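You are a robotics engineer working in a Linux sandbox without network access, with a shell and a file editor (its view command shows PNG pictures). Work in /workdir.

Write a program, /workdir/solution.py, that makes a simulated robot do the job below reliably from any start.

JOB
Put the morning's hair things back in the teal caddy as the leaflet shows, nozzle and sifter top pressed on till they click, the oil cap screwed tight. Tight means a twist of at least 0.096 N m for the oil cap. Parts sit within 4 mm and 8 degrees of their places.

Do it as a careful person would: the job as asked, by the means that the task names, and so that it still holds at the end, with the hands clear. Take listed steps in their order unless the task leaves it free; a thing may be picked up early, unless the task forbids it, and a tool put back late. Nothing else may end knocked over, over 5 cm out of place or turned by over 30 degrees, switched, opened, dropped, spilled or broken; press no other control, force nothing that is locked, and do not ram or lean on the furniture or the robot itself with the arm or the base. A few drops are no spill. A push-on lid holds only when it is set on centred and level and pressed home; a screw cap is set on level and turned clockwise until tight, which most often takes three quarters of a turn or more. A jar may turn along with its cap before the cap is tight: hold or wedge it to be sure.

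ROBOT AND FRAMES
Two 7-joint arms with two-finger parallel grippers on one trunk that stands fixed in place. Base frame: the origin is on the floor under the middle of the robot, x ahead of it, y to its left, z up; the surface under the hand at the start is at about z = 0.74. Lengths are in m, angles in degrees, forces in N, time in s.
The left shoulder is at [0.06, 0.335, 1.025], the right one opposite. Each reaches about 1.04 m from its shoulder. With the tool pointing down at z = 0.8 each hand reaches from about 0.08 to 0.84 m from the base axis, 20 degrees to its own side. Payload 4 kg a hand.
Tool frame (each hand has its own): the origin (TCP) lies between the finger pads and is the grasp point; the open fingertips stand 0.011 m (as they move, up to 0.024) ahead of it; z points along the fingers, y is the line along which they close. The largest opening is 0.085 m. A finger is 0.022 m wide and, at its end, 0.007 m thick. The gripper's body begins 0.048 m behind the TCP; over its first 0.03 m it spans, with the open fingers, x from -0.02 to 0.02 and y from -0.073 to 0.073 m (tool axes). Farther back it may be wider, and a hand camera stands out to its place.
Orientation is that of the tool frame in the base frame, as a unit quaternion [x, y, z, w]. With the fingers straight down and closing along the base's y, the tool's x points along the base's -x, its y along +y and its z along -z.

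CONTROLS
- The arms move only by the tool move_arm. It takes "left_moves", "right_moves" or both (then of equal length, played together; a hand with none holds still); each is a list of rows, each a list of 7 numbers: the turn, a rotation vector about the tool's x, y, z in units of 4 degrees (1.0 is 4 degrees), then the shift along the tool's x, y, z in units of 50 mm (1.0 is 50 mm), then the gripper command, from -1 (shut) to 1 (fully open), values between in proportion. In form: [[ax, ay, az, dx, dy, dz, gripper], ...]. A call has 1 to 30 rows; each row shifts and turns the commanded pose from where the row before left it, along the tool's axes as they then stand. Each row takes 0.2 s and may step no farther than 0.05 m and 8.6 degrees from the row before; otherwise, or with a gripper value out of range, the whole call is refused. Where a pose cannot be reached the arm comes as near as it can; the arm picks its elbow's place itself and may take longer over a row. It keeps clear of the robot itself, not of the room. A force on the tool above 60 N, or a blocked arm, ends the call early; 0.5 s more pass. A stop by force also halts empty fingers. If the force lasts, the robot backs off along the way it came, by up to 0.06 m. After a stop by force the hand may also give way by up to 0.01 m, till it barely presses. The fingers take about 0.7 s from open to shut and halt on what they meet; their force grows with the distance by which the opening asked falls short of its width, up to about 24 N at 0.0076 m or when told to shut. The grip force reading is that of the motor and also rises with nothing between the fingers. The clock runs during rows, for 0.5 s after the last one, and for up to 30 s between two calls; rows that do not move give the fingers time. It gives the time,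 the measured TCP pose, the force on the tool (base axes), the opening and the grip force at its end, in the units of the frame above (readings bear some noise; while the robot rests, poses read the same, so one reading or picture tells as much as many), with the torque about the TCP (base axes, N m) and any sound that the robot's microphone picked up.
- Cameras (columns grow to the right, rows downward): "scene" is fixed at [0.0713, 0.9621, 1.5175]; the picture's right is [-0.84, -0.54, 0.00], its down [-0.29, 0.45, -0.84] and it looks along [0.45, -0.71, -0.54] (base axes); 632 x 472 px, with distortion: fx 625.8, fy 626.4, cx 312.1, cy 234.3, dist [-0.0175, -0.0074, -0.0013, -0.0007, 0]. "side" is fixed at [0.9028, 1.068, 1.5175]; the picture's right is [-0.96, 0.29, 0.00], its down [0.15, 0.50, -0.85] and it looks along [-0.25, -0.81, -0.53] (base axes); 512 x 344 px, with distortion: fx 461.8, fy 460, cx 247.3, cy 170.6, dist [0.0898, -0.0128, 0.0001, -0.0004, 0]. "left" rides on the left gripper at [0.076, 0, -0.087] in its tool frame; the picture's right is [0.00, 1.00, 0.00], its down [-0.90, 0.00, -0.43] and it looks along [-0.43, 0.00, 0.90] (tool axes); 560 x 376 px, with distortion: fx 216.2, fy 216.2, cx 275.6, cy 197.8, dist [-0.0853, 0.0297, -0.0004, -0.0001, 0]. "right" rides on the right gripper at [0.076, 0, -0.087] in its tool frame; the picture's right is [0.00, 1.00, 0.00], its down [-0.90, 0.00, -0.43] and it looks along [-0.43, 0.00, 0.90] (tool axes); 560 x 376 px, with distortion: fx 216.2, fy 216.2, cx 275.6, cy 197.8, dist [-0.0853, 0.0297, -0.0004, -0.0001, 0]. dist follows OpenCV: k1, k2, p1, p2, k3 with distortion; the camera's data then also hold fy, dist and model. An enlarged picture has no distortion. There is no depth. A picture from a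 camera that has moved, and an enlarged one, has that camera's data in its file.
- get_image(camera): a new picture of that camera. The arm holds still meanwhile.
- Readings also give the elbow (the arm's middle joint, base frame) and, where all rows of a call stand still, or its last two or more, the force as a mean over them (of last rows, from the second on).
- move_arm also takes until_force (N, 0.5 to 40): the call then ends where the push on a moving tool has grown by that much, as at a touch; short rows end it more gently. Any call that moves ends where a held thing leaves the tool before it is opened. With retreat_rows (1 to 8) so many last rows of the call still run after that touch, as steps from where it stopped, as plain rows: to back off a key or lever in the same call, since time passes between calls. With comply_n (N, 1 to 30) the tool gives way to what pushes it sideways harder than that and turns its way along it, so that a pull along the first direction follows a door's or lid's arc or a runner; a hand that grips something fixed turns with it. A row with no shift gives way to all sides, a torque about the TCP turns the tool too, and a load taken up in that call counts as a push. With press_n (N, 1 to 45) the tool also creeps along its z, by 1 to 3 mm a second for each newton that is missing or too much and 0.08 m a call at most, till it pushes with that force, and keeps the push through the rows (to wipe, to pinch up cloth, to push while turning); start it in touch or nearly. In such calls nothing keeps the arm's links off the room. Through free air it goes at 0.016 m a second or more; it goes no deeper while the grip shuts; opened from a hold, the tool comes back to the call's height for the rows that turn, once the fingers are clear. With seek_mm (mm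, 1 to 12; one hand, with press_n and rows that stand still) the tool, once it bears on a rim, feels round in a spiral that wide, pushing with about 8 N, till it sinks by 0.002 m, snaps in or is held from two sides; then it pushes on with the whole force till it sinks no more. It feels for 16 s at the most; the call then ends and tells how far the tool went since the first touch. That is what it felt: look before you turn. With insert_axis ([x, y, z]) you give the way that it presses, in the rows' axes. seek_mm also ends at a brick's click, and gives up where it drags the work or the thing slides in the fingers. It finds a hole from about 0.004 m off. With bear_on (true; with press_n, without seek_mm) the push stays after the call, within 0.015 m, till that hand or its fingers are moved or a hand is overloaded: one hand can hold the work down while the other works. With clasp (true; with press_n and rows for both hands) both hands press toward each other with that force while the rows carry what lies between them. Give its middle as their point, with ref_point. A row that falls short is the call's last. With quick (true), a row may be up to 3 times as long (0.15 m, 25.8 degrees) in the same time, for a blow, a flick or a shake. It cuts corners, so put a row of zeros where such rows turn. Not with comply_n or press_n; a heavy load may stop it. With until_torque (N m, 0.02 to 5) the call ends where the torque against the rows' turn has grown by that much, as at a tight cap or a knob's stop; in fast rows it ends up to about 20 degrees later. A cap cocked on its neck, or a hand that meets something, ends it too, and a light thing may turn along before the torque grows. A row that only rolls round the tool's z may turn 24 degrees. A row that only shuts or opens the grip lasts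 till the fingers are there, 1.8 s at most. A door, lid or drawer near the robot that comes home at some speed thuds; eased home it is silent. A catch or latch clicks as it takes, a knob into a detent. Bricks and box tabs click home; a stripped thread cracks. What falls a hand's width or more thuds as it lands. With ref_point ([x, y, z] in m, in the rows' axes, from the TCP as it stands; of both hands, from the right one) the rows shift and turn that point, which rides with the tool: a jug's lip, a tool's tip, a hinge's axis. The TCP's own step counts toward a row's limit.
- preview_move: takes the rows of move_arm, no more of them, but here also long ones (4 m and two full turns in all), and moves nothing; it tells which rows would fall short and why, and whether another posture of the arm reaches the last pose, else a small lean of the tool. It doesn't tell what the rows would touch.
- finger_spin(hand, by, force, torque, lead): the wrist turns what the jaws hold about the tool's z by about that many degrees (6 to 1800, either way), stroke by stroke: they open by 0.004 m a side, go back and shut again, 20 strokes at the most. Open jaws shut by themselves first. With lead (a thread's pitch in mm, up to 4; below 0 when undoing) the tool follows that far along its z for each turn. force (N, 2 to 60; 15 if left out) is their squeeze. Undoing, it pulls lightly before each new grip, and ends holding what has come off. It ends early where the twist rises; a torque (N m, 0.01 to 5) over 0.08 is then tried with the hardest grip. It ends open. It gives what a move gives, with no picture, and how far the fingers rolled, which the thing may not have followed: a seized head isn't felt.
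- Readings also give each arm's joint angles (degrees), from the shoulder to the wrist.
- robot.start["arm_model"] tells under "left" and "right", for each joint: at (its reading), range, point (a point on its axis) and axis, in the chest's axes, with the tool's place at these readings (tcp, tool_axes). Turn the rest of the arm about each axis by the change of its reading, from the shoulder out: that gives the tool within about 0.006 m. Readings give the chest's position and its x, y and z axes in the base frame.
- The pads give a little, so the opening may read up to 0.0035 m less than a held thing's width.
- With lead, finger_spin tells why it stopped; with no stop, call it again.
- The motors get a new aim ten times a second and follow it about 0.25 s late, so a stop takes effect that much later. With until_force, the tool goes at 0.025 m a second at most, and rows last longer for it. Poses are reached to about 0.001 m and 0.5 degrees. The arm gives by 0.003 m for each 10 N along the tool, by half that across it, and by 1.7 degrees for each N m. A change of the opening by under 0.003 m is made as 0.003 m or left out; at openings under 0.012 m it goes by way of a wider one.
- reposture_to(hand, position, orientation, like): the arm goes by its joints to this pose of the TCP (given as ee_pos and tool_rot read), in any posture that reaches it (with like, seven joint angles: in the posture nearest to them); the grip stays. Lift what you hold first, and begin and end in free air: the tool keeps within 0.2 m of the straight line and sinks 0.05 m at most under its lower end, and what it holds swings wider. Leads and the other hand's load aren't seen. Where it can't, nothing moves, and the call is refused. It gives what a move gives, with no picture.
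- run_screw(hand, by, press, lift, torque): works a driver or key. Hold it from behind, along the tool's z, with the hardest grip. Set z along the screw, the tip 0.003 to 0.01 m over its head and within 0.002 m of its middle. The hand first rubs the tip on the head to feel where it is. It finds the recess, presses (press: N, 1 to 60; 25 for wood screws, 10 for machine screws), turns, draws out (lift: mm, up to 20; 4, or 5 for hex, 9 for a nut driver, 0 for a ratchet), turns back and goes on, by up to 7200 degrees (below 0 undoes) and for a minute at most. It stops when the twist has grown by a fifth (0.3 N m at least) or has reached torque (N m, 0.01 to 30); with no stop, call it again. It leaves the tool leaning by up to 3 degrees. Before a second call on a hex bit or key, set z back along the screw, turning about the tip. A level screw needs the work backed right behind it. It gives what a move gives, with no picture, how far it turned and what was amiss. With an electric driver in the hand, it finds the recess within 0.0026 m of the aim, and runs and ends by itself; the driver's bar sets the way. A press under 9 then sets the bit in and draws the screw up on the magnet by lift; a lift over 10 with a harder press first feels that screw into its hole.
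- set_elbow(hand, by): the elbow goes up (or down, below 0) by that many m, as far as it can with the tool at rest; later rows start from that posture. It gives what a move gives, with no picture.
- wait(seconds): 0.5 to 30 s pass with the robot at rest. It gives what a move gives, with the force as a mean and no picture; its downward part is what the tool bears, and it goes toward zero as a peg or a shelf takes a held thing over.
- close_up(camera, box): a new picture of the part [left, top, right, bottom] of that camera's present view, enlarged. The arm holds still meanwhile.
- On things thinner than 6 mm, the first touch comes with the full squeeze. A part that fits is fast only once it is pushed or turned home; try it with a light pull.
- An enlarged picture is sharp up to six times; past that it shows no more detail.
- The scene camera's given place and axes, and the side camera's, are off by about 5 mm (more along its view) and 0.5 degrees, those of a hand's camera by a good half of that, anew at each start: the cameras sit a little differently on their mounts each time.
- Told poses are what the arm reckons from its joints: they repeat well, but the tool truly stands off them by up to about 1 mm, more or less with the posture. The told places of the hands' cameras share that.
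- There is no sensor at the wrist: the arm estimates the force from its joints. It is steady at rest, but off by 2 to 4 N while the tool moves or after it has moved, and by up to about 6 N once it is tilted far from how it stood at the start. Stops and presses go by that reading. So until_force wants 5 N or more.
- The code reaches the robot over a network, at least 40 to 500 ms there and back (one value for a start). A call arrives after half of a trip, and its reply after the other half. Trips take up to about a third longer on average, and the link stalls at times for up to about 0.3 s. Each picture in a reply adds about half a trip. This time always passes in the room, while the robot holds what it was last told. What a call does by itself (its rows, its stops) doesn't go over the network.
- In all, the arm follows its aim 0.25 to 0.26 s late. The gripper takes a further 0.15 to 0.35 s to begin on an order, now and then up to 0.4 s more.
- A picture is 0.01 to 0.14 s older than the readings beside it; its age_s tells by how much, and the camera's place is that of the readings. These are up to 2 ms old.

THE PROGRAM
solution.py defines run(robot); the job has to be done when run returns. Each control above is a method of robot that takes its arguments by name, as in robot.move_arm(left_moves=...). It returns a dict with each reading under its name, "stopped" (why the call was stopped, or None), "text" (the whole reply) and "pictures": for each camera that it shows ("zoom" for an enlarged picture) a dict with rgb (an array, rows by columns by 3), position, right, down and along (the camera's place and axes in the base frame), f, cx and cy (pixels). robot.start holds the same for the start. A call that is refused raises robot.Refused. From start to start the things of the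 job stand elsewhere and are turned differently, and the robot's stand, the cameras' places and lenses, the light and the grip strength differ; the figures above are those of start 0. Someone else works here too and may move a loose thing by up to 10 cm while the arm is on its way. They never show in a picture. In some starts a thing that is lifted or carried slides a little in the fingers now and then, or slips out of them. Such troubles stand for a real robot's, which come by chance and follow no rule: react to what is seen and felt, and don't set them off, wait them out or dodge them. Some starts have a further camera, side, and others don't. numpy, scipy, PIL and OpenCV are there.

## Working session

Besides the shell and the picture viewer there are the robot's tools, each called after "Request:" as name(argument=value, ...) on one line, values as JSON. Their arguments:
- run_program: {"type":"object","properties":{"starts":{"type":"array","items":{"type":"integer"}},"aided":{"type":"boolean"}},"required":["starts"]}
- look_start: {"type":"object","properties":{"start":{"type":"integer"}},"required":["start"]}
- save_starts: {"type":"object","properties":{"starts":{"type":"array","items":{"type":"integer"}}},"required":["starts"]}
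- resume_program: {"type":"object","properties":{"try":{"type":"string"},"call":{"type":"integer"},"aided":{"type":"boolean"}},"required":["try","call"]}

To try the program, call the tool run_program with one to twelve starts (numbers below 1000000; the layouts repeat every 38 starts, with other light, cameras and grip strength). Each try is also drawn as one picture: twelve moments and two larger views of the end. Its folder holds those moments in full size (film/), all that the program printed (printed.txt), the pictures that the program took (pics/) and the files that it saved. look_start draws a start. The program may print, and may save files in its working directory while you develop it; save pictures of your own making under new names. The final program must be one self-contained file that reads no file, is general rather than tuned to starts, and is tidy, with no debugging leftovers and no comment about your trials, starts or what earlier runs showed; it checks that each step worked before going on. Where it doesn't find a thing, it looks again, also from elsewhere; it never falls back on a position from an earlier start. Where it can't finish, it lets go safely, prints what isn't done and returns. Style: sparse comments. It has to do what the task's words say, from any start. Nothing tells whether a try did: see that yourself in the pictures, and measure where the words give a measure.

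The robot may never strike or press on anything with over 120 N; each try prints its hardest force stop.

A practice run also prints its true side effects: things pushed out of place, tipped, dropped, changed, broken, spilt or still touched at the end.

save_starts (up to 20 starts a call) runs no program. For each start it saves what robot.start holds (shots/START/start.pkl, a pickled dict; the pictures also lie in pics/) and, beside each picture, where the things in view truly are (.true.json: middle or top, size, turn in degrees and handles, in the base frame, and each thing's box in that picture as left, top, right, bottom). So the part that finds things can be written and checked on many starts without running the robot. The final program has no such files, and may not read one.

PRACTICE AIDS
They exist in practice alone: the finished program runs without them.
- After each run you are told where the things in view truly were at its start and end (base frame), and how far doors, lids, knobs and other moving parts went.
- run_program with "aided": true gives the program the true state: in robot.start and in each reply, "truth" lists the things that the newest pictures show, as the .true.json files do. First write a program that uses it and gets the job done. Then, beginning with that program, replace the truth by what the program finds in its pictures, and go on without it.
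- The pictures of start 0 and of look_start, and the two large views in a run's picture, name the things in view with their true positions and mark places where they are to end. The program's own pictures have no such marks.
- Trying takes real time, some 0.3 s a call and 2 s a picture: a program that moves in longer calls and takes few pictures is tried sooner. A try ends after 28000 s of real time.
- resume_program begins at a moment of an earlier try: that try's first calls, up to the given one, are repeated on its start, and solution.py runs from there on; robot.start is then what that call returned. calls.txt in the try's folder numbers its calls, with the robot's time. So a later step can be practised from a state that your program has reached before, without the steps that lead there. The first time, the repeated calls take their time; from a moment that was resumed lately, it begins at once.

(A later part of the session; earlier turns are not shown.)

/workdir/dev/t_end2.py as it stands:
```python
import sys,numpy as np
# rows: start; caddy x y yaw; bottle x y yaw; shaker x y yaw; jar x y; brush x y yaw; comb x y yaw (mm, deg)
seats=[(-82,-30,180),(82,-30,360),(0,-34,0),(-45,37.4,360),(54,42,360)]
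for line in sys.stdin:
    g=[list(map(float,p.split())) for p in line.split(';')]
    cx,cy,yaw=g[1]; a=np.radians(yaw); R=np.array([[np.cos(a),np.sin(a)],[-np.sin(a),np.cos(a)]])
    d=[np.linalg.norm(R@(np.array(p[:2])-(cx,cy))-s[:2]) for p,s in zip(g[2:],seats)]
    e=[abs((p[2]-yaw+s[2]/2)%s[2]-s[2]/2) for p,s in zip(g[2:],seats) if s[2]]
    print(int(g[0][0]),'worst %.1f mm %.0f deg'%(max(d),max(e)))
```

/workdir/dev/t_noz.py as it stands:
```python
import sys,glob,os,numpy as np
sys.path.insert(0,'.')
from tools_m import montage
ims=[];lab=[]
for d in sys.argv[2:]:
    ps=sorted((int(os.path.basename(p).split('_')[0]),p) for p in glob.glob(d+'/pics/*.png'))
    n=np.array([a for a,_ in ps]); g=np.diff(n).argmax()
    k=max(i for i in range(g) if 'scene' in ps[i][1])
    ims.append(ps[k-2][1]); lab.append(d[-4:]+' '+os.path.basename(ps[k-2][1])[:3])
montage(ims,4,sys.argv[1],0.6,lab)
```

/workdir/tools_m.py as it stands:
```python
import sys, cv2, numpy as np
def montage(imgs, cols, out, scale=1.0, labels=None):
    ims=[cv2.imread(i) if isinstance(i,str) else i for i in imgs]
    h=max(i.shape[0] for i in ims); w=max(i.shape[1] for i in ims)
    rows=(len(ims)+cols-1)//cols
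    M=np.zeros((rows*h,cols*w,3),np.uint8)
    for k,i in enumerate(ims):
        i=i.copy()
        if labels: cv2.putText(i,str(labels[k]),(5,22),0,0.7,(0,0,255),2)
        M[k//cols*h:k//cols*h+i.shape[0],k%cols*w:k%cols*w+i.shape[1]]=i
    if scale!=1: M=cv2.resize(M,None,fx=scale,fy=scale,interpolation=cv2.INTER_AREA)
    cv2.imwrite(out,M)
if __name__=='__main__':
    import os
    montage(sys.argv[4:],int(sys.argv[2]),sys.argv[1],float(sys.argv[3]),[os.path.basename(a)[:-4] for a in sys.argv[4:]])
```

View /workdir/tmp/m.png

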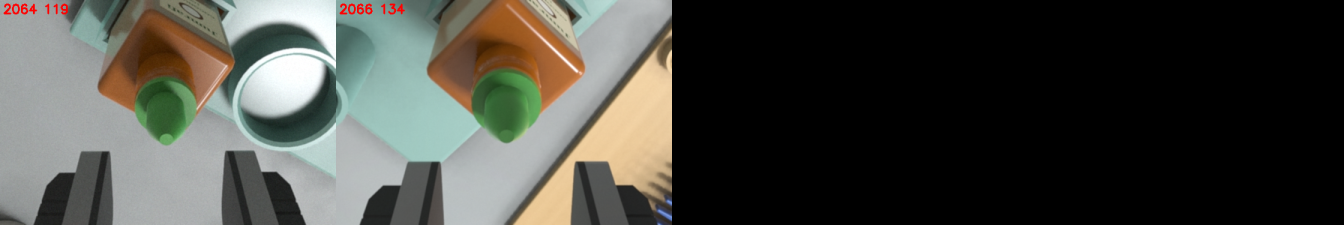

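View /workdir/runs/066_start2066/film.png

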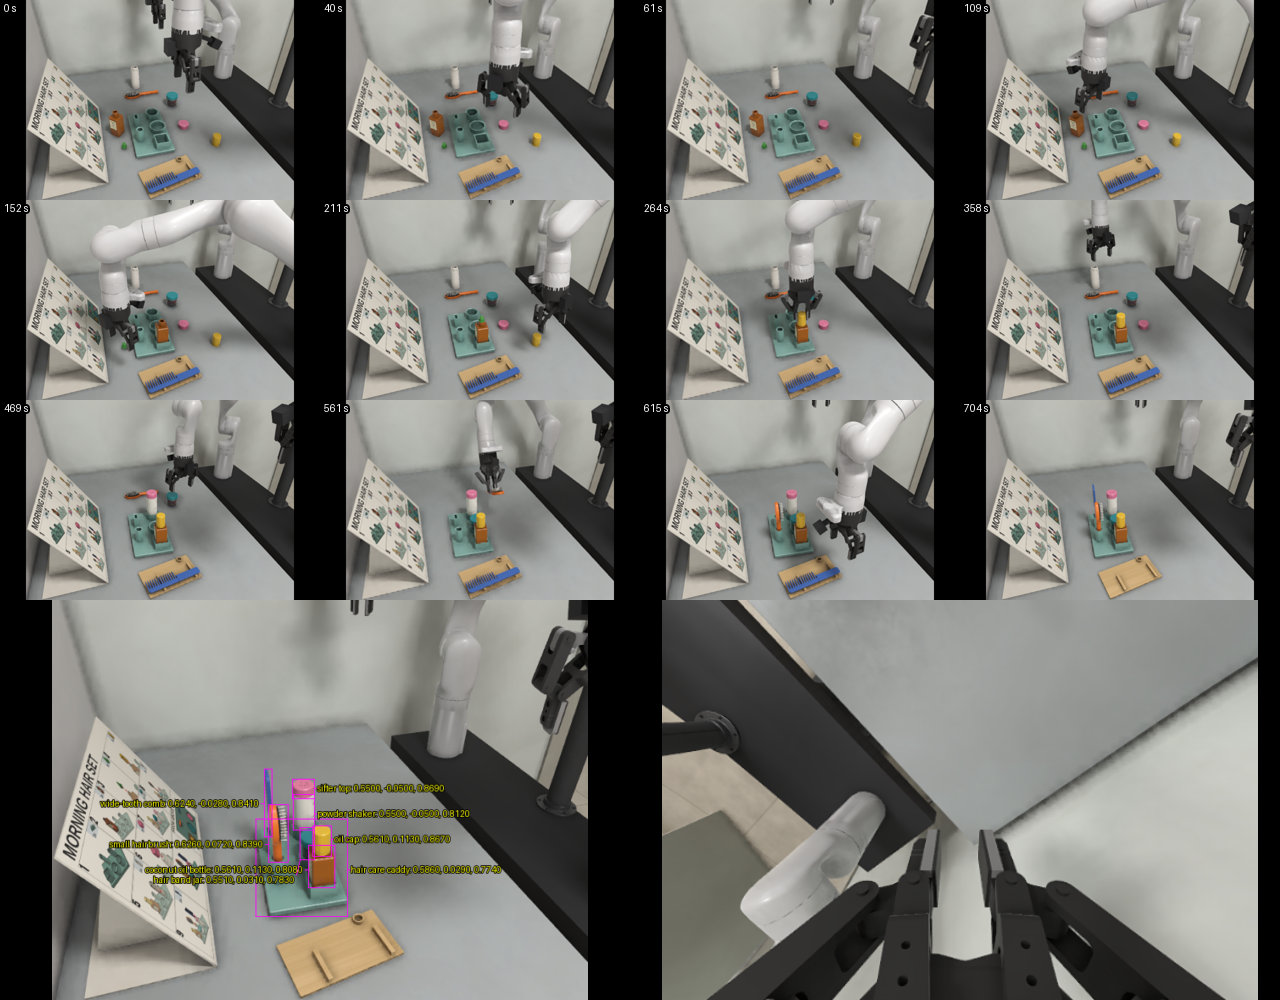

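Request:
run_program(starts=[2075,2076,2077,2078,2079,2080,2081,2082,2083,2084,2085,2086])

```text
start 2075: the program ran to its end; ended at 597 s after 405 calls; force stops 0; side effects: none; picture: runs/067_start2075/film.png
truly, at the start (base frame, m): hair care caddy middle [0.5, -0.004, 0.774], turned 1.0 degrees; coconut oil bottle middle [0.724, 0.159, 0.794], turned -137.0 degrees; powder shaker middle [0.578, -0.219, 0.798], turned 17.0 degrees; hair band jar middle [0.725, -0.14, 0.769], turned -130.0 degrees; small hairbrush middle [0.485, -0.362, 0.752], turned -75.0 degrees; wide-tooth comb middle [0.5, 0.333, 0.759], turned -84.0 degrees; dripper nozzle middle [0.469, 0.174, 0.754], turned -96.0 degrees; oil cap middle [0.679, -0.043, 0.762], turned 143.0 degrees; sifter top middle [0.454, -0.17, 0.75], turned -103.0 degrees; wooden rest middle [0.502, 0.31, 0.748], turned -84.0 degrees
truly, at the end (base frame, m): hair care caddy middle [0.5, -0.004, 0.774], turned 1.0 degrees; coconut oil bottle middle [0.418, -0.036, 0.808], turned 179.0 degrees; powder shaker middle [0.583, -0.034, 0.812], turned 1.0 degrees; hair band jar middle [0.501, -0.039, 0.783], turned -144.0 degrees; small hairbrush middle [0.454, 0.032, 0.839], turned 2.0 degrees; wide-tooth comb middle [0.554, 0.038, 0.841], turned 2.0 degrees; dripper nozzle middle [0.418, -0.036, 0.87], turned -127.0 degrees; oil cap middle [0.418, -0.036, 0.867], turned 157.0 degrees; sifter top middle [0.583, -0.034, 0.869], turned -88.0 degrees; wooden rest middle [0.502, 0.31, 0.748], turned -84.0 degrees; medium heated roller middle [0.538, 0.46, 0.771], turned 90.0 degrees
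Trouble: the nozzle is not where it was thought to be.
Everything is back in the caddy.

start 2076: the program ran to its end; ended at 636 s after 452 calls; force stops 0; side effects: none; picture: runs/067_start2076/film.png
truly, at the start (base frame, m): hair care caddy middle [0.747, 0.107, 0.774], turned 94.0 degrees; coconut oil bottle middle [0.65, 0.336, 0.794], turned 170.0 degrees; powder shaker middle [0.629, 0.0, 0.798], turned 86.0 degrees; hair band jar middle [0.509, 0.007, 0.769], turned -107.0 degrees; small hairbrush middle [0.642, -0.104, 0.752], turned -67.0 degrees; wide-tooth comb middle [0.657, 0.454, 0.759], turned -86.0 degrees; dripper nozzle middle [0.784, 0.293, 0.754], turned 97.0 degrees; oil cap middle [0.582, 0.298, 0.762], turned 74.0 degrees; sifter top middle [0.513, 0.116, 0.75], turned 88.0 degrees; wooden rest middle [0.658, 0.431, 0.748], turned -86.0 degrees; medium heated roller middle [0.638, 0.61, 0.771], turned 90.0 degrees; large heated roller middle [0.708, 0.61, 0.771], turned 90.0 degrees; heater lead middle [0.731, 0.575, 0.743]; large heated roller middle [0.638, 0.68, 0.771], turned 90.0 degrees; small heated roller middle [0.778, 0.61, 0.771], turned 90.0 degrees
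truly, at the end (base frame, m): hair care caddy middle [0.747, 0.107, 0.774], turned 94.0 degrees; coconut oil bottle middle [0.783, 0.027, 0.808], turned -88.0 degrees; powder shaker middle [0.771, 0.191, 0.812], turned 93.0 degrees; hair band jar middle [0.781, 0.11, 0.783], turned -88.0 degrees; small hairbrush middle [0.712, 0.06, 0.839], turned 96.0 degrees; wide-tooth comb middle [0.7, 0.16, 0.841], turned 94.0 degrees; dripper nozzle middle [0.783, 0.027, 0.87], turned 38.0 degrees; oil cap middle [0.783, 0.027, 0.867], turned 92.0 degrees; sifter top middle [0.771, 0.191, 0.869], turned 150.0 degrees
Everything is back in the caddy.

start 2077: the program ran to its end; ended at 747 s after 462 calls; force stops 0; side effects: none; picture: runs/067_start2077/film.png
truly, at the start (base frame, m): hair care caddy middle [0.624, 0.071, 0.774], turned -78.0 degrees; coconut oil bottle middle [0.701, 0.277, 0.794], turned 108.0 degrees; powder shaker middle [0.741, -0.128, 0.798], turned 119.0 degrees; hair band jar middle [0.785, 0.001, 0.769], turned 148.0 degrees; small hairbrush middle [0.63, -0.261, 0.752], turned -102.0 degrees; wide-tooth comb middle [0.762, 0.435, 0.759], turned -94.0 degrees; dripper nozzle middle [0.758, 0.165, 0.754], turned 130.0 degrees; oil cap middle [0.554, 0.304, 0.762], turned -114.0 degrees; sifter top middle [0.576, -0.17, 0.75], turned -98.0 degrees
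truly, at the end (base frame, m): hair care caddy middle [0.625, 0.072, 0.774], turned -79.0 degrees; coconut oil bottle middle [0.579, 0.146, 0.808], turned 99.0 degrees; powder shaker middle [0.611, -0.015, 0.812], turned -78.0 degrees; hair band jar middle [0.592, 0.064, 0.783], turned 70.0 degrees; small hairbrush middle [0.654, 0.123, 0.839], turned -80.0 degrees; wide-tooth comb middle [0.677, 0.025, 0.841], turned -79.0 degrees; dripper nozzle middle [0.579, 0.146, 0.87], turned 124.0 degrees; oil cap middle [0.579, 0.146, 0.867], turned -140.0 degrees; sifter top middle [0.611, -0.015, 0.869], turned -70.0 degrees
Everything is back in the caddy.

start 2078: the program ran to its end; ended at 654 s after 412 calls; force stops 0; side effects: none; picture: runs/067_start2078/film.png
truly, at the start (base frame, m): hair care caddy middle [0.497, -0.064, 0.774], turned -101.0 degrees; coconut oil bottle middle [0.725, 0.032, 0.794], turned 73.0 degrees; powder shaker middle [0.635, 0.123, 0.798], turned -63.0 degrees; hair band jar middle [0.712, -0.062, 0.769], turned 95.0 degrees; small hairbrush middle [0.534, -0.321, 0.752], turned -124.0 degrees; wide-tooth comb middle [0.669, 0.392, 0.759], turned -94.0 degrees; dripper nozzle middle [0.509, 0.331, 0.754], turned 72.0 degrees; oil cap middle [0.607, 0.193, 0.762], turned -166.0 degrees; sifter top middle [0.636, -0.102, 0.75], turned 81.0 degrees
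truly, at the end (base frame, m): hair care caddy middle [0.497, -0.064, 0.774], turned -101.0 degrees; coconut oil bottle middle [0.483, 0.022, 0.808], turned 77.0 degrees; powder shaker middle [0.452, -0.14, 0.812], turned -101.0 degrees; hair band jar middle [0.464, -0.059, 0.783], turned 71.0 degrees; small hairbrush middle [0.542, -0.028, 0.839], turned -101.0 degrees; wide-tooth comb middle [0.529, -0.126, 0.841], turned -101.0 degrees; dripper nozzle middle [0.483, 0.022, 0.869], turned 12.0 degrees; oil cap middle [0.483, 0.022, 0.867], turned 166.0 degrees; sifter top middle [0.452, -0.14, 0.869], turned 69.0 degrees
Everything is back in the caddy.

start 2079: the program ran to its end; ended at 580 s after 399 calls; force stops 0; side effects: none; picture: runs/067_start2079/film.png
truly, at the start (base frame, m): hair care caddy middle [0.508, 0.059, 0.774], turned -105.0 degrees; coconut oil bottle middle [0.696, 0.151, 0.794], turned 58.0 degrees; powder shaker middle [0.65, -0.149, 0.798], turned -160.0 degrees; hair band jar middle [0.439, -0.124, 0.769], turned -90.0 degrees; small hairbrush middle [0.526, -0.27, 0.752], turned -117.0 degrees; wide-tooth comb middle [0.627, 0.344, 0.759], turned -123.0 degrees; dripper nozzle middle [0.392, 0.235, 0.754], turned 144.0 degrees; oil cap middle [0.664, -0.029, 0.762], turned -176.0 degrees; sifter top middle [0.651, 0.044, 0.75], turned -163.0 degrees; wooden rest middle [0.614, 0.325, 0.748], turned -123.0 degrees; medium heated roller middle [0.538, 0.51, 0.771], turned 90.0 degrees; heater lead middle [0.631, 0.475, 0.743]; large heated roller middle [0.608, 0.51, 0.771], turned 90.0 degrees; small heated roller middle [0.678, 0.51, 0.771], turned 90.0 degrees; large heated roller middle [0.538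, 0.58, 0.771], turned 90.0 degrees; caddy leaflet middle [0.873, 0.008, 0.873], turned -90.0 degrees
truly, at the end (base frame, m): hair care caddy middle [0.508, 0.059, 0.774], turned -105.0 degrees; coconut oil bottle middle [0.499, 0.146, 0.808], turned 73.0 degrees; powder shaker middle [0.459, -0.013, 0.812], turned -105.0 degrees; hair band jar middle [0.475, 0.068, 0.783], turned -29.0 degrees; small hairbrush middle [0.555, 0.093, 0.839], turned -105.0 degrees; wide-tooth comb middle [0.535, -0.004, 0.841], turned -104.0 degrees; dripper nozzle middle [0.499, 0.146, 0.87], turned 127.0 degrees; oil cap middle [0.499, 0.146, 0.867], turned -149.0 degrees; sifter top middle [0.459, -0.013, 0.869], turned 179.0 degrees
Everything is back in the caddy.

start 2080: the program ran to its end; ended at 658 s after 390 calls; force stops 0; side effects: none; picture: runs/067_start2080/film.png
truly, at the start (base frame, m): hair care caddy middle [0.66, -0.018, 0.774], turned -97.0 degrees; coconut oil bottle middle [0.514, 0.149, 0.794], turned 0.0 degrees; powder shaker middle [0.814, 0.077, 0.798], turned -14.0 degrees; hair band jar middle [0.504, -0.078, 0.769], turned 178.0 degrees; small hairbrush middle [0.723, -0.261, 0.752], turned -70.0 degrees; wide-tooth comb middle [0.683, 0.353, 0.759], turned -98.0 degrees; dripper nozzle middle [0.721, 0.147, 0.754], turned -81.0 degrees; oil cap middle [0.478, 0.073, 0.762], turned -124.0 degrees; sifter top middle [0.703, -0.397, 0.75], turned 29.0 degrees
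truly, at the end (base frame, m): hair care caddy middle [0.66, -0.018, 0.774], turned -97.0 degrees; coconut oil bottle middle [0.641, 0.067, 0.808], turned -100.0 degrees; powder shaker middle [0.62, -0.095, 0.812], turned -98.0 degrees; hair band jar middle [0.626, -0.013, 0.783], turned 155.0 degrees; small hairbrush middle [0.703, 0.022, 0.839], turned -98.0 degrees; wide-tooth comb middle [0.695, -0.078, 0.841], turned -98.0 degrees; dripper nozzle middle [0.641, 0.067, 0.869], turned -90.0 degrees; oil cap middle [0.641, 0.067, 0.867], turned -117.0 degrees; sifter top middle [0.62, -0.095, 0.869], turned 66.0 degrees
Everything is back in the caddy.

start 2081: the program ran to its end; ended at 635 s after 469 calls; force stops 0; side effects: none; picture: runs/067_start2081/film.png
truly, at the start (base frame, m): hair care caddy middle [0.444, 0.005, 0.774], turned 164.0 degrees; coconut oil bottle middle [0.663, 0.117, 0.794], turned -17.0 degrees; powder shaker middle [0.752, 0.211, 0.798], turned 84.0 degrees; hair band jar middle [0.705, 0.031, 0.769], turned 78.0 degrees; small hairbrush middle [0.59, -0.261, 0.752], turned -99.0 degrees; wide-tooth comb middle [0.564, 0.427, 0.759], turned -90.0 degrees; dripper nozzle middle [0.511, 0.242, 0.754], turned -171.0 degrees; oil cap middle [0.784, 0.042, 0.762], turned -86.0 degrees; sifter top middle [0.776, -0.143, 0.75], turned 50.0 degrees; wooden rest middle [0.563, 0.404, 0.748], turned -90.0 degrees
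truly, at the end (base frame, m): hair care caddy middle [0.444, 0.005, 0.774], turned 164.0 degrees; coconut oil bottle middle [0.531, 0.011, 0.808], turned -18.0 degrees; powder shaker middle [0.374, 0.057, 0.812], turned 165.0 degrees; hair band jar middle [0.455, 0.038, 0.783], turned 77.0 degrees; small hairbrush middle [0.478, -0.044, 0.839], turned 165.0 degrees; wide-tooth comb middle [0.379, -0.019, 0.841], turned 165.0 degrees; dripper nozzle middle [0.531, 0.011, 0.869], turned -109.0 degrees; oil cap middle [0.531, 0.011, 0.867], turned -134.0 degrees; sifter top middle [0.374, 0.057, 0.869], turned 63.0 degrees
Trouble: the nozzle slipped out of the fingers.
Everything is back in the caddy.

start 2082: the program ran to its end; ended at 569 s after 412 calls; force stops 0; side effects: none; picture: runs/067_start2082/film.png
truly, at the start (base frame, m): hair care caddy middle [0.498, 0.135, 0.774], turned -166.0 degrees; coconut oil bottle middle [0.404, 0.306, 0.794], turned -87.0 degrees; powder shaker middle [0.683, -0.274, 0.798], turned 61.0 degrees; hair band jar middle [0.562, -0.052, 0.769], turned -116.0 degrees; small hairbrush middle [0.575, -0.136, 0.752], turned -83.0 degrees; wide-tooth comb middle [0.571, 0.445, 0.759], turned -52.0 degrees; dripper nozzle middle [0.649, 0.446, 0.76], turned 174.0 degrees; oil cap middle [0.694, 0.122, 0.762], turned 62.0 degrees; sifter top middle [0.725, -0.1, 0.75], turned -157.0 degrees; wooden rest middle [0.585, 0.427, 0.748], turned -52.0 degrees; caddy leaflet middle [0.877, 0.12, 0.873], turned -90.0 degrees
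truly, at the end (base frame, m): hair care caddy middle [0.498, 0.135, 0.774], turned -166.0 degrees; coconut oil bottle middle [0.57, 0.184, 0.808], turned -168.0 degrees; powder shaker middle [0.411, 0.143, 0.812], turned -168.0 degrees; hair band jar middle [0.489, 0.167, 0.783], turned -98.0 degrees; small hairbrush middle [0.55, 0.109, 0.839], turned -167.0 degrees; wide-tooth comb middle [0.453, 0.08, 0.841], turned -166.0 degrees; oil cap middle [0.57, 0.184, 0.867], turned 58.0 degrees; sifter top middle [0.411, 0.143, 0.869], turned -140.0 degrees
Trouble: the hair band jar is not where it was thought to be.
Everything is back in the caddy.

start 2083: the program ran to its end; ended at 533 s after 396 calls; force stops 0; side effects: none; picture: runs/067_start2083/film.png
truly, at the start (base frame, m): hair care caddy middle [0.437, 0.137, 0.774], turned 89.0 degrees; coconut oil bottle middle [0.61, 0.206, 0.794], turned -78.0 degrees; powder shaker middle [0.604, -0.028, 0.798], turned 153.0 degrees; hair band jar middle [0.667, 0.068, 0.769], turned 64.0 degrees; small hairbrush middle [0.587, -0.184, 0.752], turned -80.0 degrees; wide-tooth comb middle [0.528, 0.43, 0.759], turned -100.0 degrees; dripper nozzle middle [0.547, 0.109, 0.754], turned -153.0 degrees; oil cap middle [0.555, 0.281, 0.762], turned -165.0 degrees; sifter top middle [0.462, -0.082, 0.75], turned 62.0 degrees; wooden rest middle [0.523, 0.408, 0.748], turned -100.0 degrees; medium heated roller middle [0.538, 0.56, 0.771], turned 90.0 degrees; large heated roller middle [0.608, 0.56, 0.771], turned 90.0 degrees; heater lead middle [0.631, 0.525, 0.743]
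truly, at the end (base frame, m): hair care caddy middle [0.437, 0.137, 0.774], turned 89.0 degrees; coconut oil bottle middle [0.466, 0.054, 0.808], turned -92.0 degrees; powder shaker middle [0.468, 0.219, 0.812], turned 89.0 degrees; hair band jar middle [0.472, 0.136, 0.783], turned 154.0 degrees; small hairbrush middle [0.4, 0.091, 0.839], turned 90.0 degrees; wide-tooth comb middle [0.396, 0.194, 0.841], turned 88.0 degrees; dripper nozzle middle [0.466, 0.054, 0.869], turned -168.0 degrees; oil cap middle [0.466, 0.054, 0.867], turned 164.0 degrees; sifter top middle [0.468, 0.219, 0.869], turned 94.0 degrees
Everything is back in the caddy.

start 2084: the program ran to its end; ended at 599 s after 394 calls; force stops 0; side effects: none; picture: runs/067_start2084/film.png
truly, at the start (base frame, m): hair care caddy middle [0.573, 0.07, 0.774], turned -90.0 degrees; coconut oil bottle middle [0.701, 0.173, 0.794], turned 130.0 degrees; powder shaker middle [0.701, 0.042, 0.798], turned -34.0 degrees; hair band jar middle [0.438, 0.105, 0.769], turned 98.0 degrees; small hairbrush middle [0.638, -0.196, 0.752], turned -103.0 degrees; wide-tooth comb middle [0.674, 0.404, 0.759], turned -113.0 degrees; dripper nozzle middle [0.434, 0.174, 0.754], turned -42.0 degrees; oil cap middle [0.444, 0.296, 0.762], turned -129.0 degrees; sifter top middle [0.502, -0.121, 0.75], turned -112.0 degrees; wooden rest middle [0.665, 0.383, 0.748], turned -113.0 degrees; medium heated roller middle [0.538, 0.56, 0.771], turned 90.0 degrees; caddy leaflet middle [0.858, 0.072, 0.873], turned -91.0 degrees; heater lead middle [0.631, 0.525, 0.743]; large heated roller middle [0.608, 0.56, 0.771], turned 90.0 degrees
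truly, at the end (base frame, m): hair care caddy middle [0.573, 0.07, 0.774], turned -90.0 degrees; coconut oil bottle middle [0.543, 0.152, 0.808], turned 88.0 degrees; powder shaker middle [0.543, -0.011, 0.812], turned -91.0 degrees; hair band jar middle [0.54, 0.071, 0.783], turned 98.0 degrees; small hairbrush middle [0.61, 0.116, 0.839], turned -91.0 degrees; wide-tooth comb middle [0.616, 0.014, 0.841], turned -90.0 degrees; dripper nozzle middle [0.543, 0.152, 0.869], turned -38.0 degrees; oil cap middle [0.543, 0.152, 0.867], turned -162.0 degrees; sifter top middle [0.543, -0.011, 0.869], turned -98.0 degrees
Everything is back in the caddy.

start 2085: the program ran to its end; ended at 588 s after 407 calls; force stops 0; side effects: none; picture: runs/067_start2085/film.png
truly, at the start (base frame, m): hair care caddy middle [0.567, 0.033, 0.774], turned -89.0 degrees; coconut oil bottle middle [0.369, 0.277, 0.794], turned -47.0 degrees; powder shaker middle [0.465, -0.158, 0.798], turned 99.0 degrees; hair band jar middle [0.69, -0.059, 0.769], turned 82.0 degrees; small hairbrush middle [0.607, -0.222, 0.752], turned -59.0 degrees; wide-tooth comb middle [0.561, 0.408, 0.759], turned -85.0 degrees; dripper nozzle middle [0.704, 0.239, 0.754], turned 7.0 degrees; oil cap middle [0.688, 0.014, 0.762], turned -36.0 degrees; sifter top middle [0.413, 0.136, 0.75], turned -59.0 degrees; wooden rest middle [0.563, 0.385, 0.748], turned -85.0 degrees; caddy leaflet middle [0.843, 0.025, 0.873], turned -92.0 degrees; medium heated roller middle [0.538, 0.56, 0.771], turned 90.0 degrees; heater lead middle [0.631, 0.525, 0.743]; large heated roller middle [0.608, 0.56, 0.771], turned 90.0 degrees
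truly, at the end (base frame, m): hair care caddy middle [0.566, 0.034, 0.774], turned -90.0 degrees; coconut oil bottle middle [0.536, 0.117, 0.808], turned -92.0 degrees; powder shaker middle [0.536, -0.047, 0.812], turned -87.0 degrees; hair band jar middle [0.532, 0.035, 0.783], turned 52.0 degrees; small hairbrush middle [0.603, 0.08, 0.839], turned -91.0 degrees; wide-tooth comb middle [0.608, -0.022, 0.841], turned -90.0 degrees; dripper nozzle middle [0.536, 0.117, 0.869], turned -6.0 degrees; oil cap middle [0.536, 0.117, 0.867], turned -19.0 degrees; sifter top middle [0.536, -0.047, 0.869], turned -60.0 degrees
Trouble: the fingers did not close on the oil cap.
Everything is back in the caddy.

start 2086: the program ran to its end; ended at 665 s after 491 calls; force stops 0; side effects: none; picture: runs/067_start2086/film.png
truly, at the start (base frame, m): hair care caddy middle [0.711, 0.025, 0.774], turned -122.0 degrees; coconut oil bottle middle [0.511, -0.054, 0.794], turned 82.0 degrees; powder shaker middle [0.699, -0.364, 0.798], turned 93.0 degrees; hair band jar middle [0.792, -0.203, 0.769], turned -29.0 degrees; small hairbrush middle [0.677, -0.285, 0.752], turned -93.0 degrees; wide-tooth comb middle [0.611, 0.332, 0.759], turned -85.0 degrees; dripper nozzle middle [0.79, 0.26, 0.754], turned 110.0 degrees; oil cap middle [0.744, 0.229, 0.762], turned -79.0 degrees; sifter top middle [0.578, -0.175, 0.75], turned -160.0 degrees; wooden rest middle [0.613, 0.309, 0.748], turned -85.0 degrees; medium heated roller middle [0.638, 0.51, 0.771], turned 90.0 degrees; large heated roller middle [0.708, 0.51, 0.771], turned 90.0 degrees
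truly, at the end (base frame, m): hair care caddy middle [0.711, 0.025, 0.774], turned -122.0 degrees; coconut oil bottle middle [0.729, 0.11, 0.808], turned 56.0 degrees; powder shaker middle [0.642, -0.029, 0.812], turned -123.0 degrees; hair band jar middle [0.682, 0.043, 0.783], turned 83.0 degrees; small hairbrush middle [0.766, 0.043, 0.839], turned -122.0 degrees; wide-tooth comb middle [0.716, -0.045, 0.841], turned -122.0 degrees; dripper nozzle middle [0.73, 0.11, 0.87], turned 75.0 degrees; oil cap middle [0.729, 0.11, 0.867], turned -94.0 degrees; sifter top middle [0.642, -0.029, 0.869], turned -162.0 degrees
Trouble: the fingers met something on their way to the hair band jar.
Everything is back in the caddy.
```

```bash
cd /workdir; python dev/t_end2.py <<'E'
2075;500 -4 1;418 -36 179;583 -34 1;501 -39;454 32 2;554 38 2
2076;747 107 94;783 27 -88;771 191 93;781 110;712 60 96;700 160 94
2077;625 72 -79;579 146 99;611 -15 -78;592 64;654 123 -80;677 25 -79
2078;497 -64 -101;483 22 77;452 -140 -101;464 -59;542 -28 -101;529 -126 -101
2079;508 59 -105;499 146 73;459 -13 -105;475 68;555 93 -105;535 -4 -104
2080;660 -18 -97;641 67 -100;620 -95 -98;626 -13;703 22 -98;695 -78 -98
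2081;444 5 164;531 11 -18;374 57 165;455 38;478 -44 165;379 -19 165
2082;498 135 -166;570 184 -168;411 143 -168;489 167;550 109 -167;453 80 -166
2083;437 137 89;466 54 -92;468 219 89;472 136;400 91 90;396 194 88
2084;573 70 -90;543 152 88;543 -11 -91;540 71;610 116 -91;616 14 -90
2085;566 34 -90;536 117 -92;536 -47 -87;532 35;603 80 -91;608 -22 -90
2086;711 25 -122;729 110 56;642 -29 -123;682 43;766 43 -122;716 -45 -122
E
python dev/t_noz.py tmp/m.png runs/067_start2082 runs/067_start2081; cmp solution.py dev/v8.py && echo same; grep -n -i -E "open\(|import os|truth|pickle|start [0-9]|trial run|debug|TODO" solution.py; grep -c '#' solution.py; wc -l solution.py
```

```text
2075 worst 1.5 mm 2 deg
2076 worst 2.5 mm 2 deg
2077 worst 2.1 mm 2 deg
2078 worst 1.5 mm 2 deg
2079 worst 1.3 mm 2 deg
2080 worst 1.3 mm 3 deg
2081 worst 2.1 mm 2 deg
2082 worst 3.0 mm 2 deg
2083 worst 2.3 mm 1 deg
2084 worst 2.2 mm 2 deg
2085 worst 2.0 mm 3 deg
2086 worst 2.8 mm 2 deg
same
27
1992 solution.py
```

View /workdir/tmp/m.png

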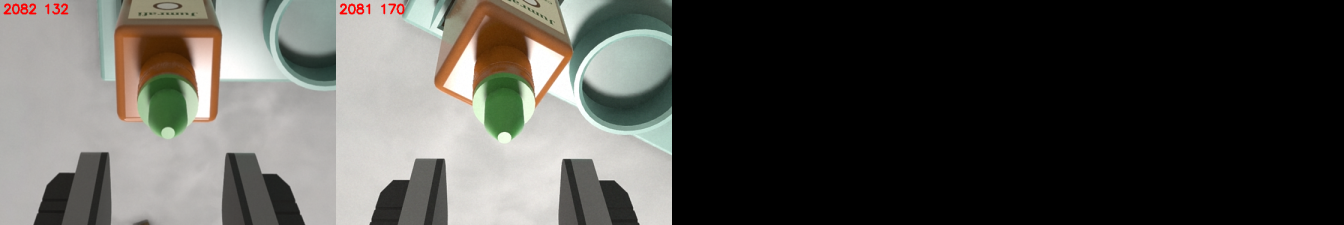

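View /workdir/runs/067_start2086/film.png

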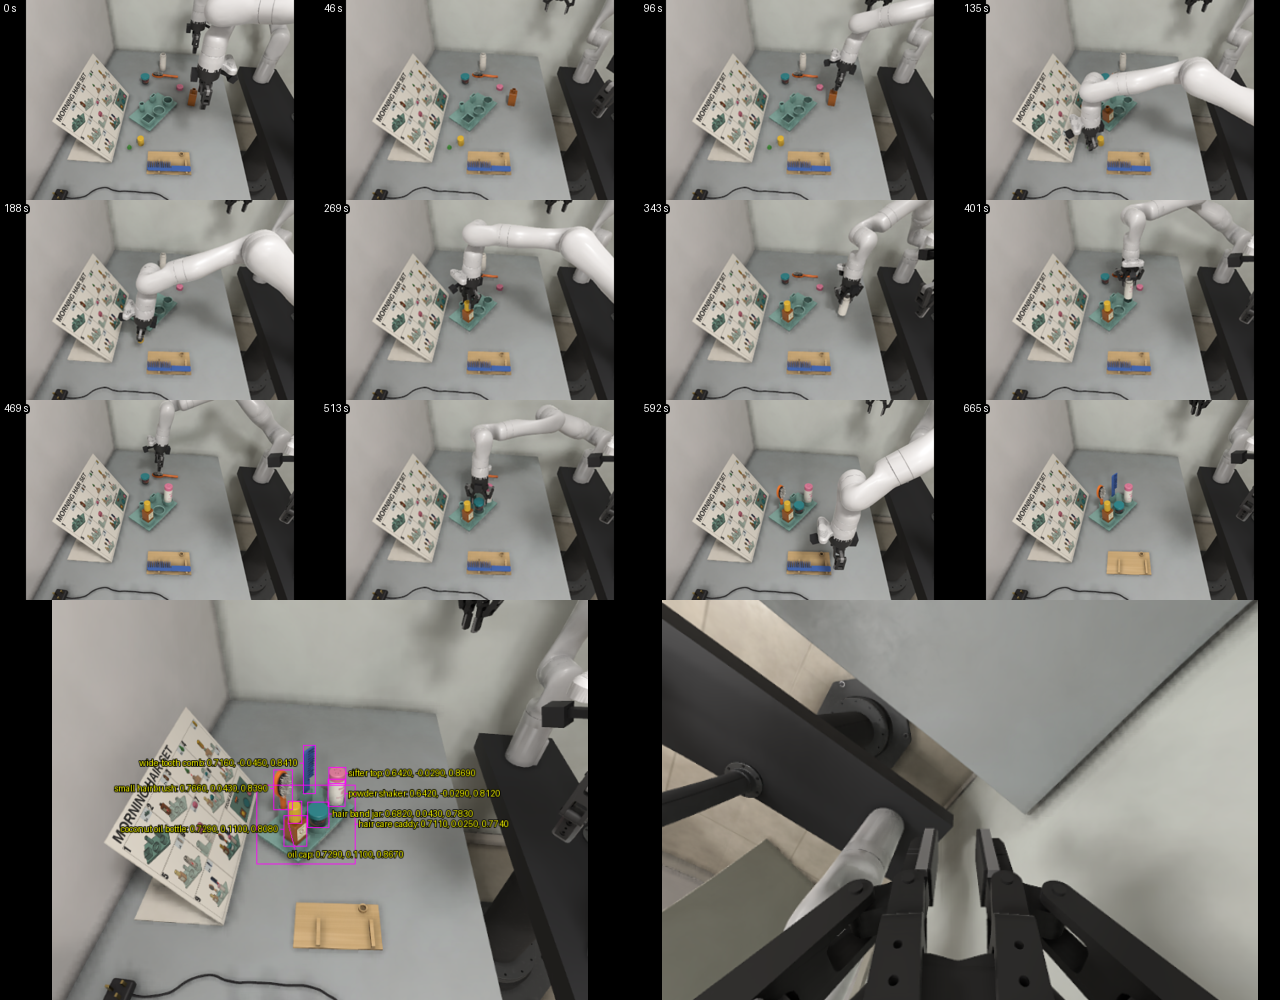

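```bash
cd /workdir; grep -n '#' solution.py | cut -c1-140; grep -n 'print(' solution.py
```

```text
19:PLAY = 8  # between each open pad and the thing
20:HOVER = 20  # between a carried thing and the mouth that it goes into
21:THREAD, FULL_RUN = 3, 720  # the oil cap's pitch, and the turn that takes it down the whole thread
22:TIGHT = 0.096  # N m
23:DETOUR = 45  # what setting a thing down and picking it up again costs the planner
25:# Least hue, greatest hue, least saturation.
35:# ---------------------------------------------------------------- poses
92:# ---------------------------------------------------------------- shapes
219:# ---------------------------------------------------------------- vision
586:# ---------------------------------------------------------------- arms
810:# ---------------------------------------------------------------- the things
904:    # At these grips the comb hides its own foot from the hand's camera.
909:# ---------------------------------------------------------------- planning
992:        # A grip that is only just in reach is lost if the thing shifts between the pads.
1071:        # A low place well over the table is best, in case the thing slips.
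1164:# ---------------------------------------------------------------- the job
1186:    # Moving about
1243:    # Looking
1442:                # The jar's glass hardly shows, but what is in it does.
1445:            # An open end has more edges, so it is harder to match.
1562:    # Handling
1590:            # The same grip serves if the thing's frame has only been turned by the measurement.
1657:        # Of the ways in which it can rest, take the one that keeps the tool most nearly upright.
1660:        # Where the fingers stand out below it, it has to fall the last bit.
1747:        # A screw cap that catches on the nozzle is tried a little to each side; the rest feel round on the rim.
1865:            # The torque reading drifts, so it counts only at the thread's end, and as the mean of several twists.
1989:        except Exception as error:  # whatever went wrong, the hands still have to let go and draw back
1468:    def read_print(self, shaker, views):
1944:                print(f'Trouble: {trouble}.')
1990:            print(f'Giving up: {error}.')
1992:    print('Not done: ' + ', '.join(undone) + '.' if undone else 'Everything is back in the caddy.')
```

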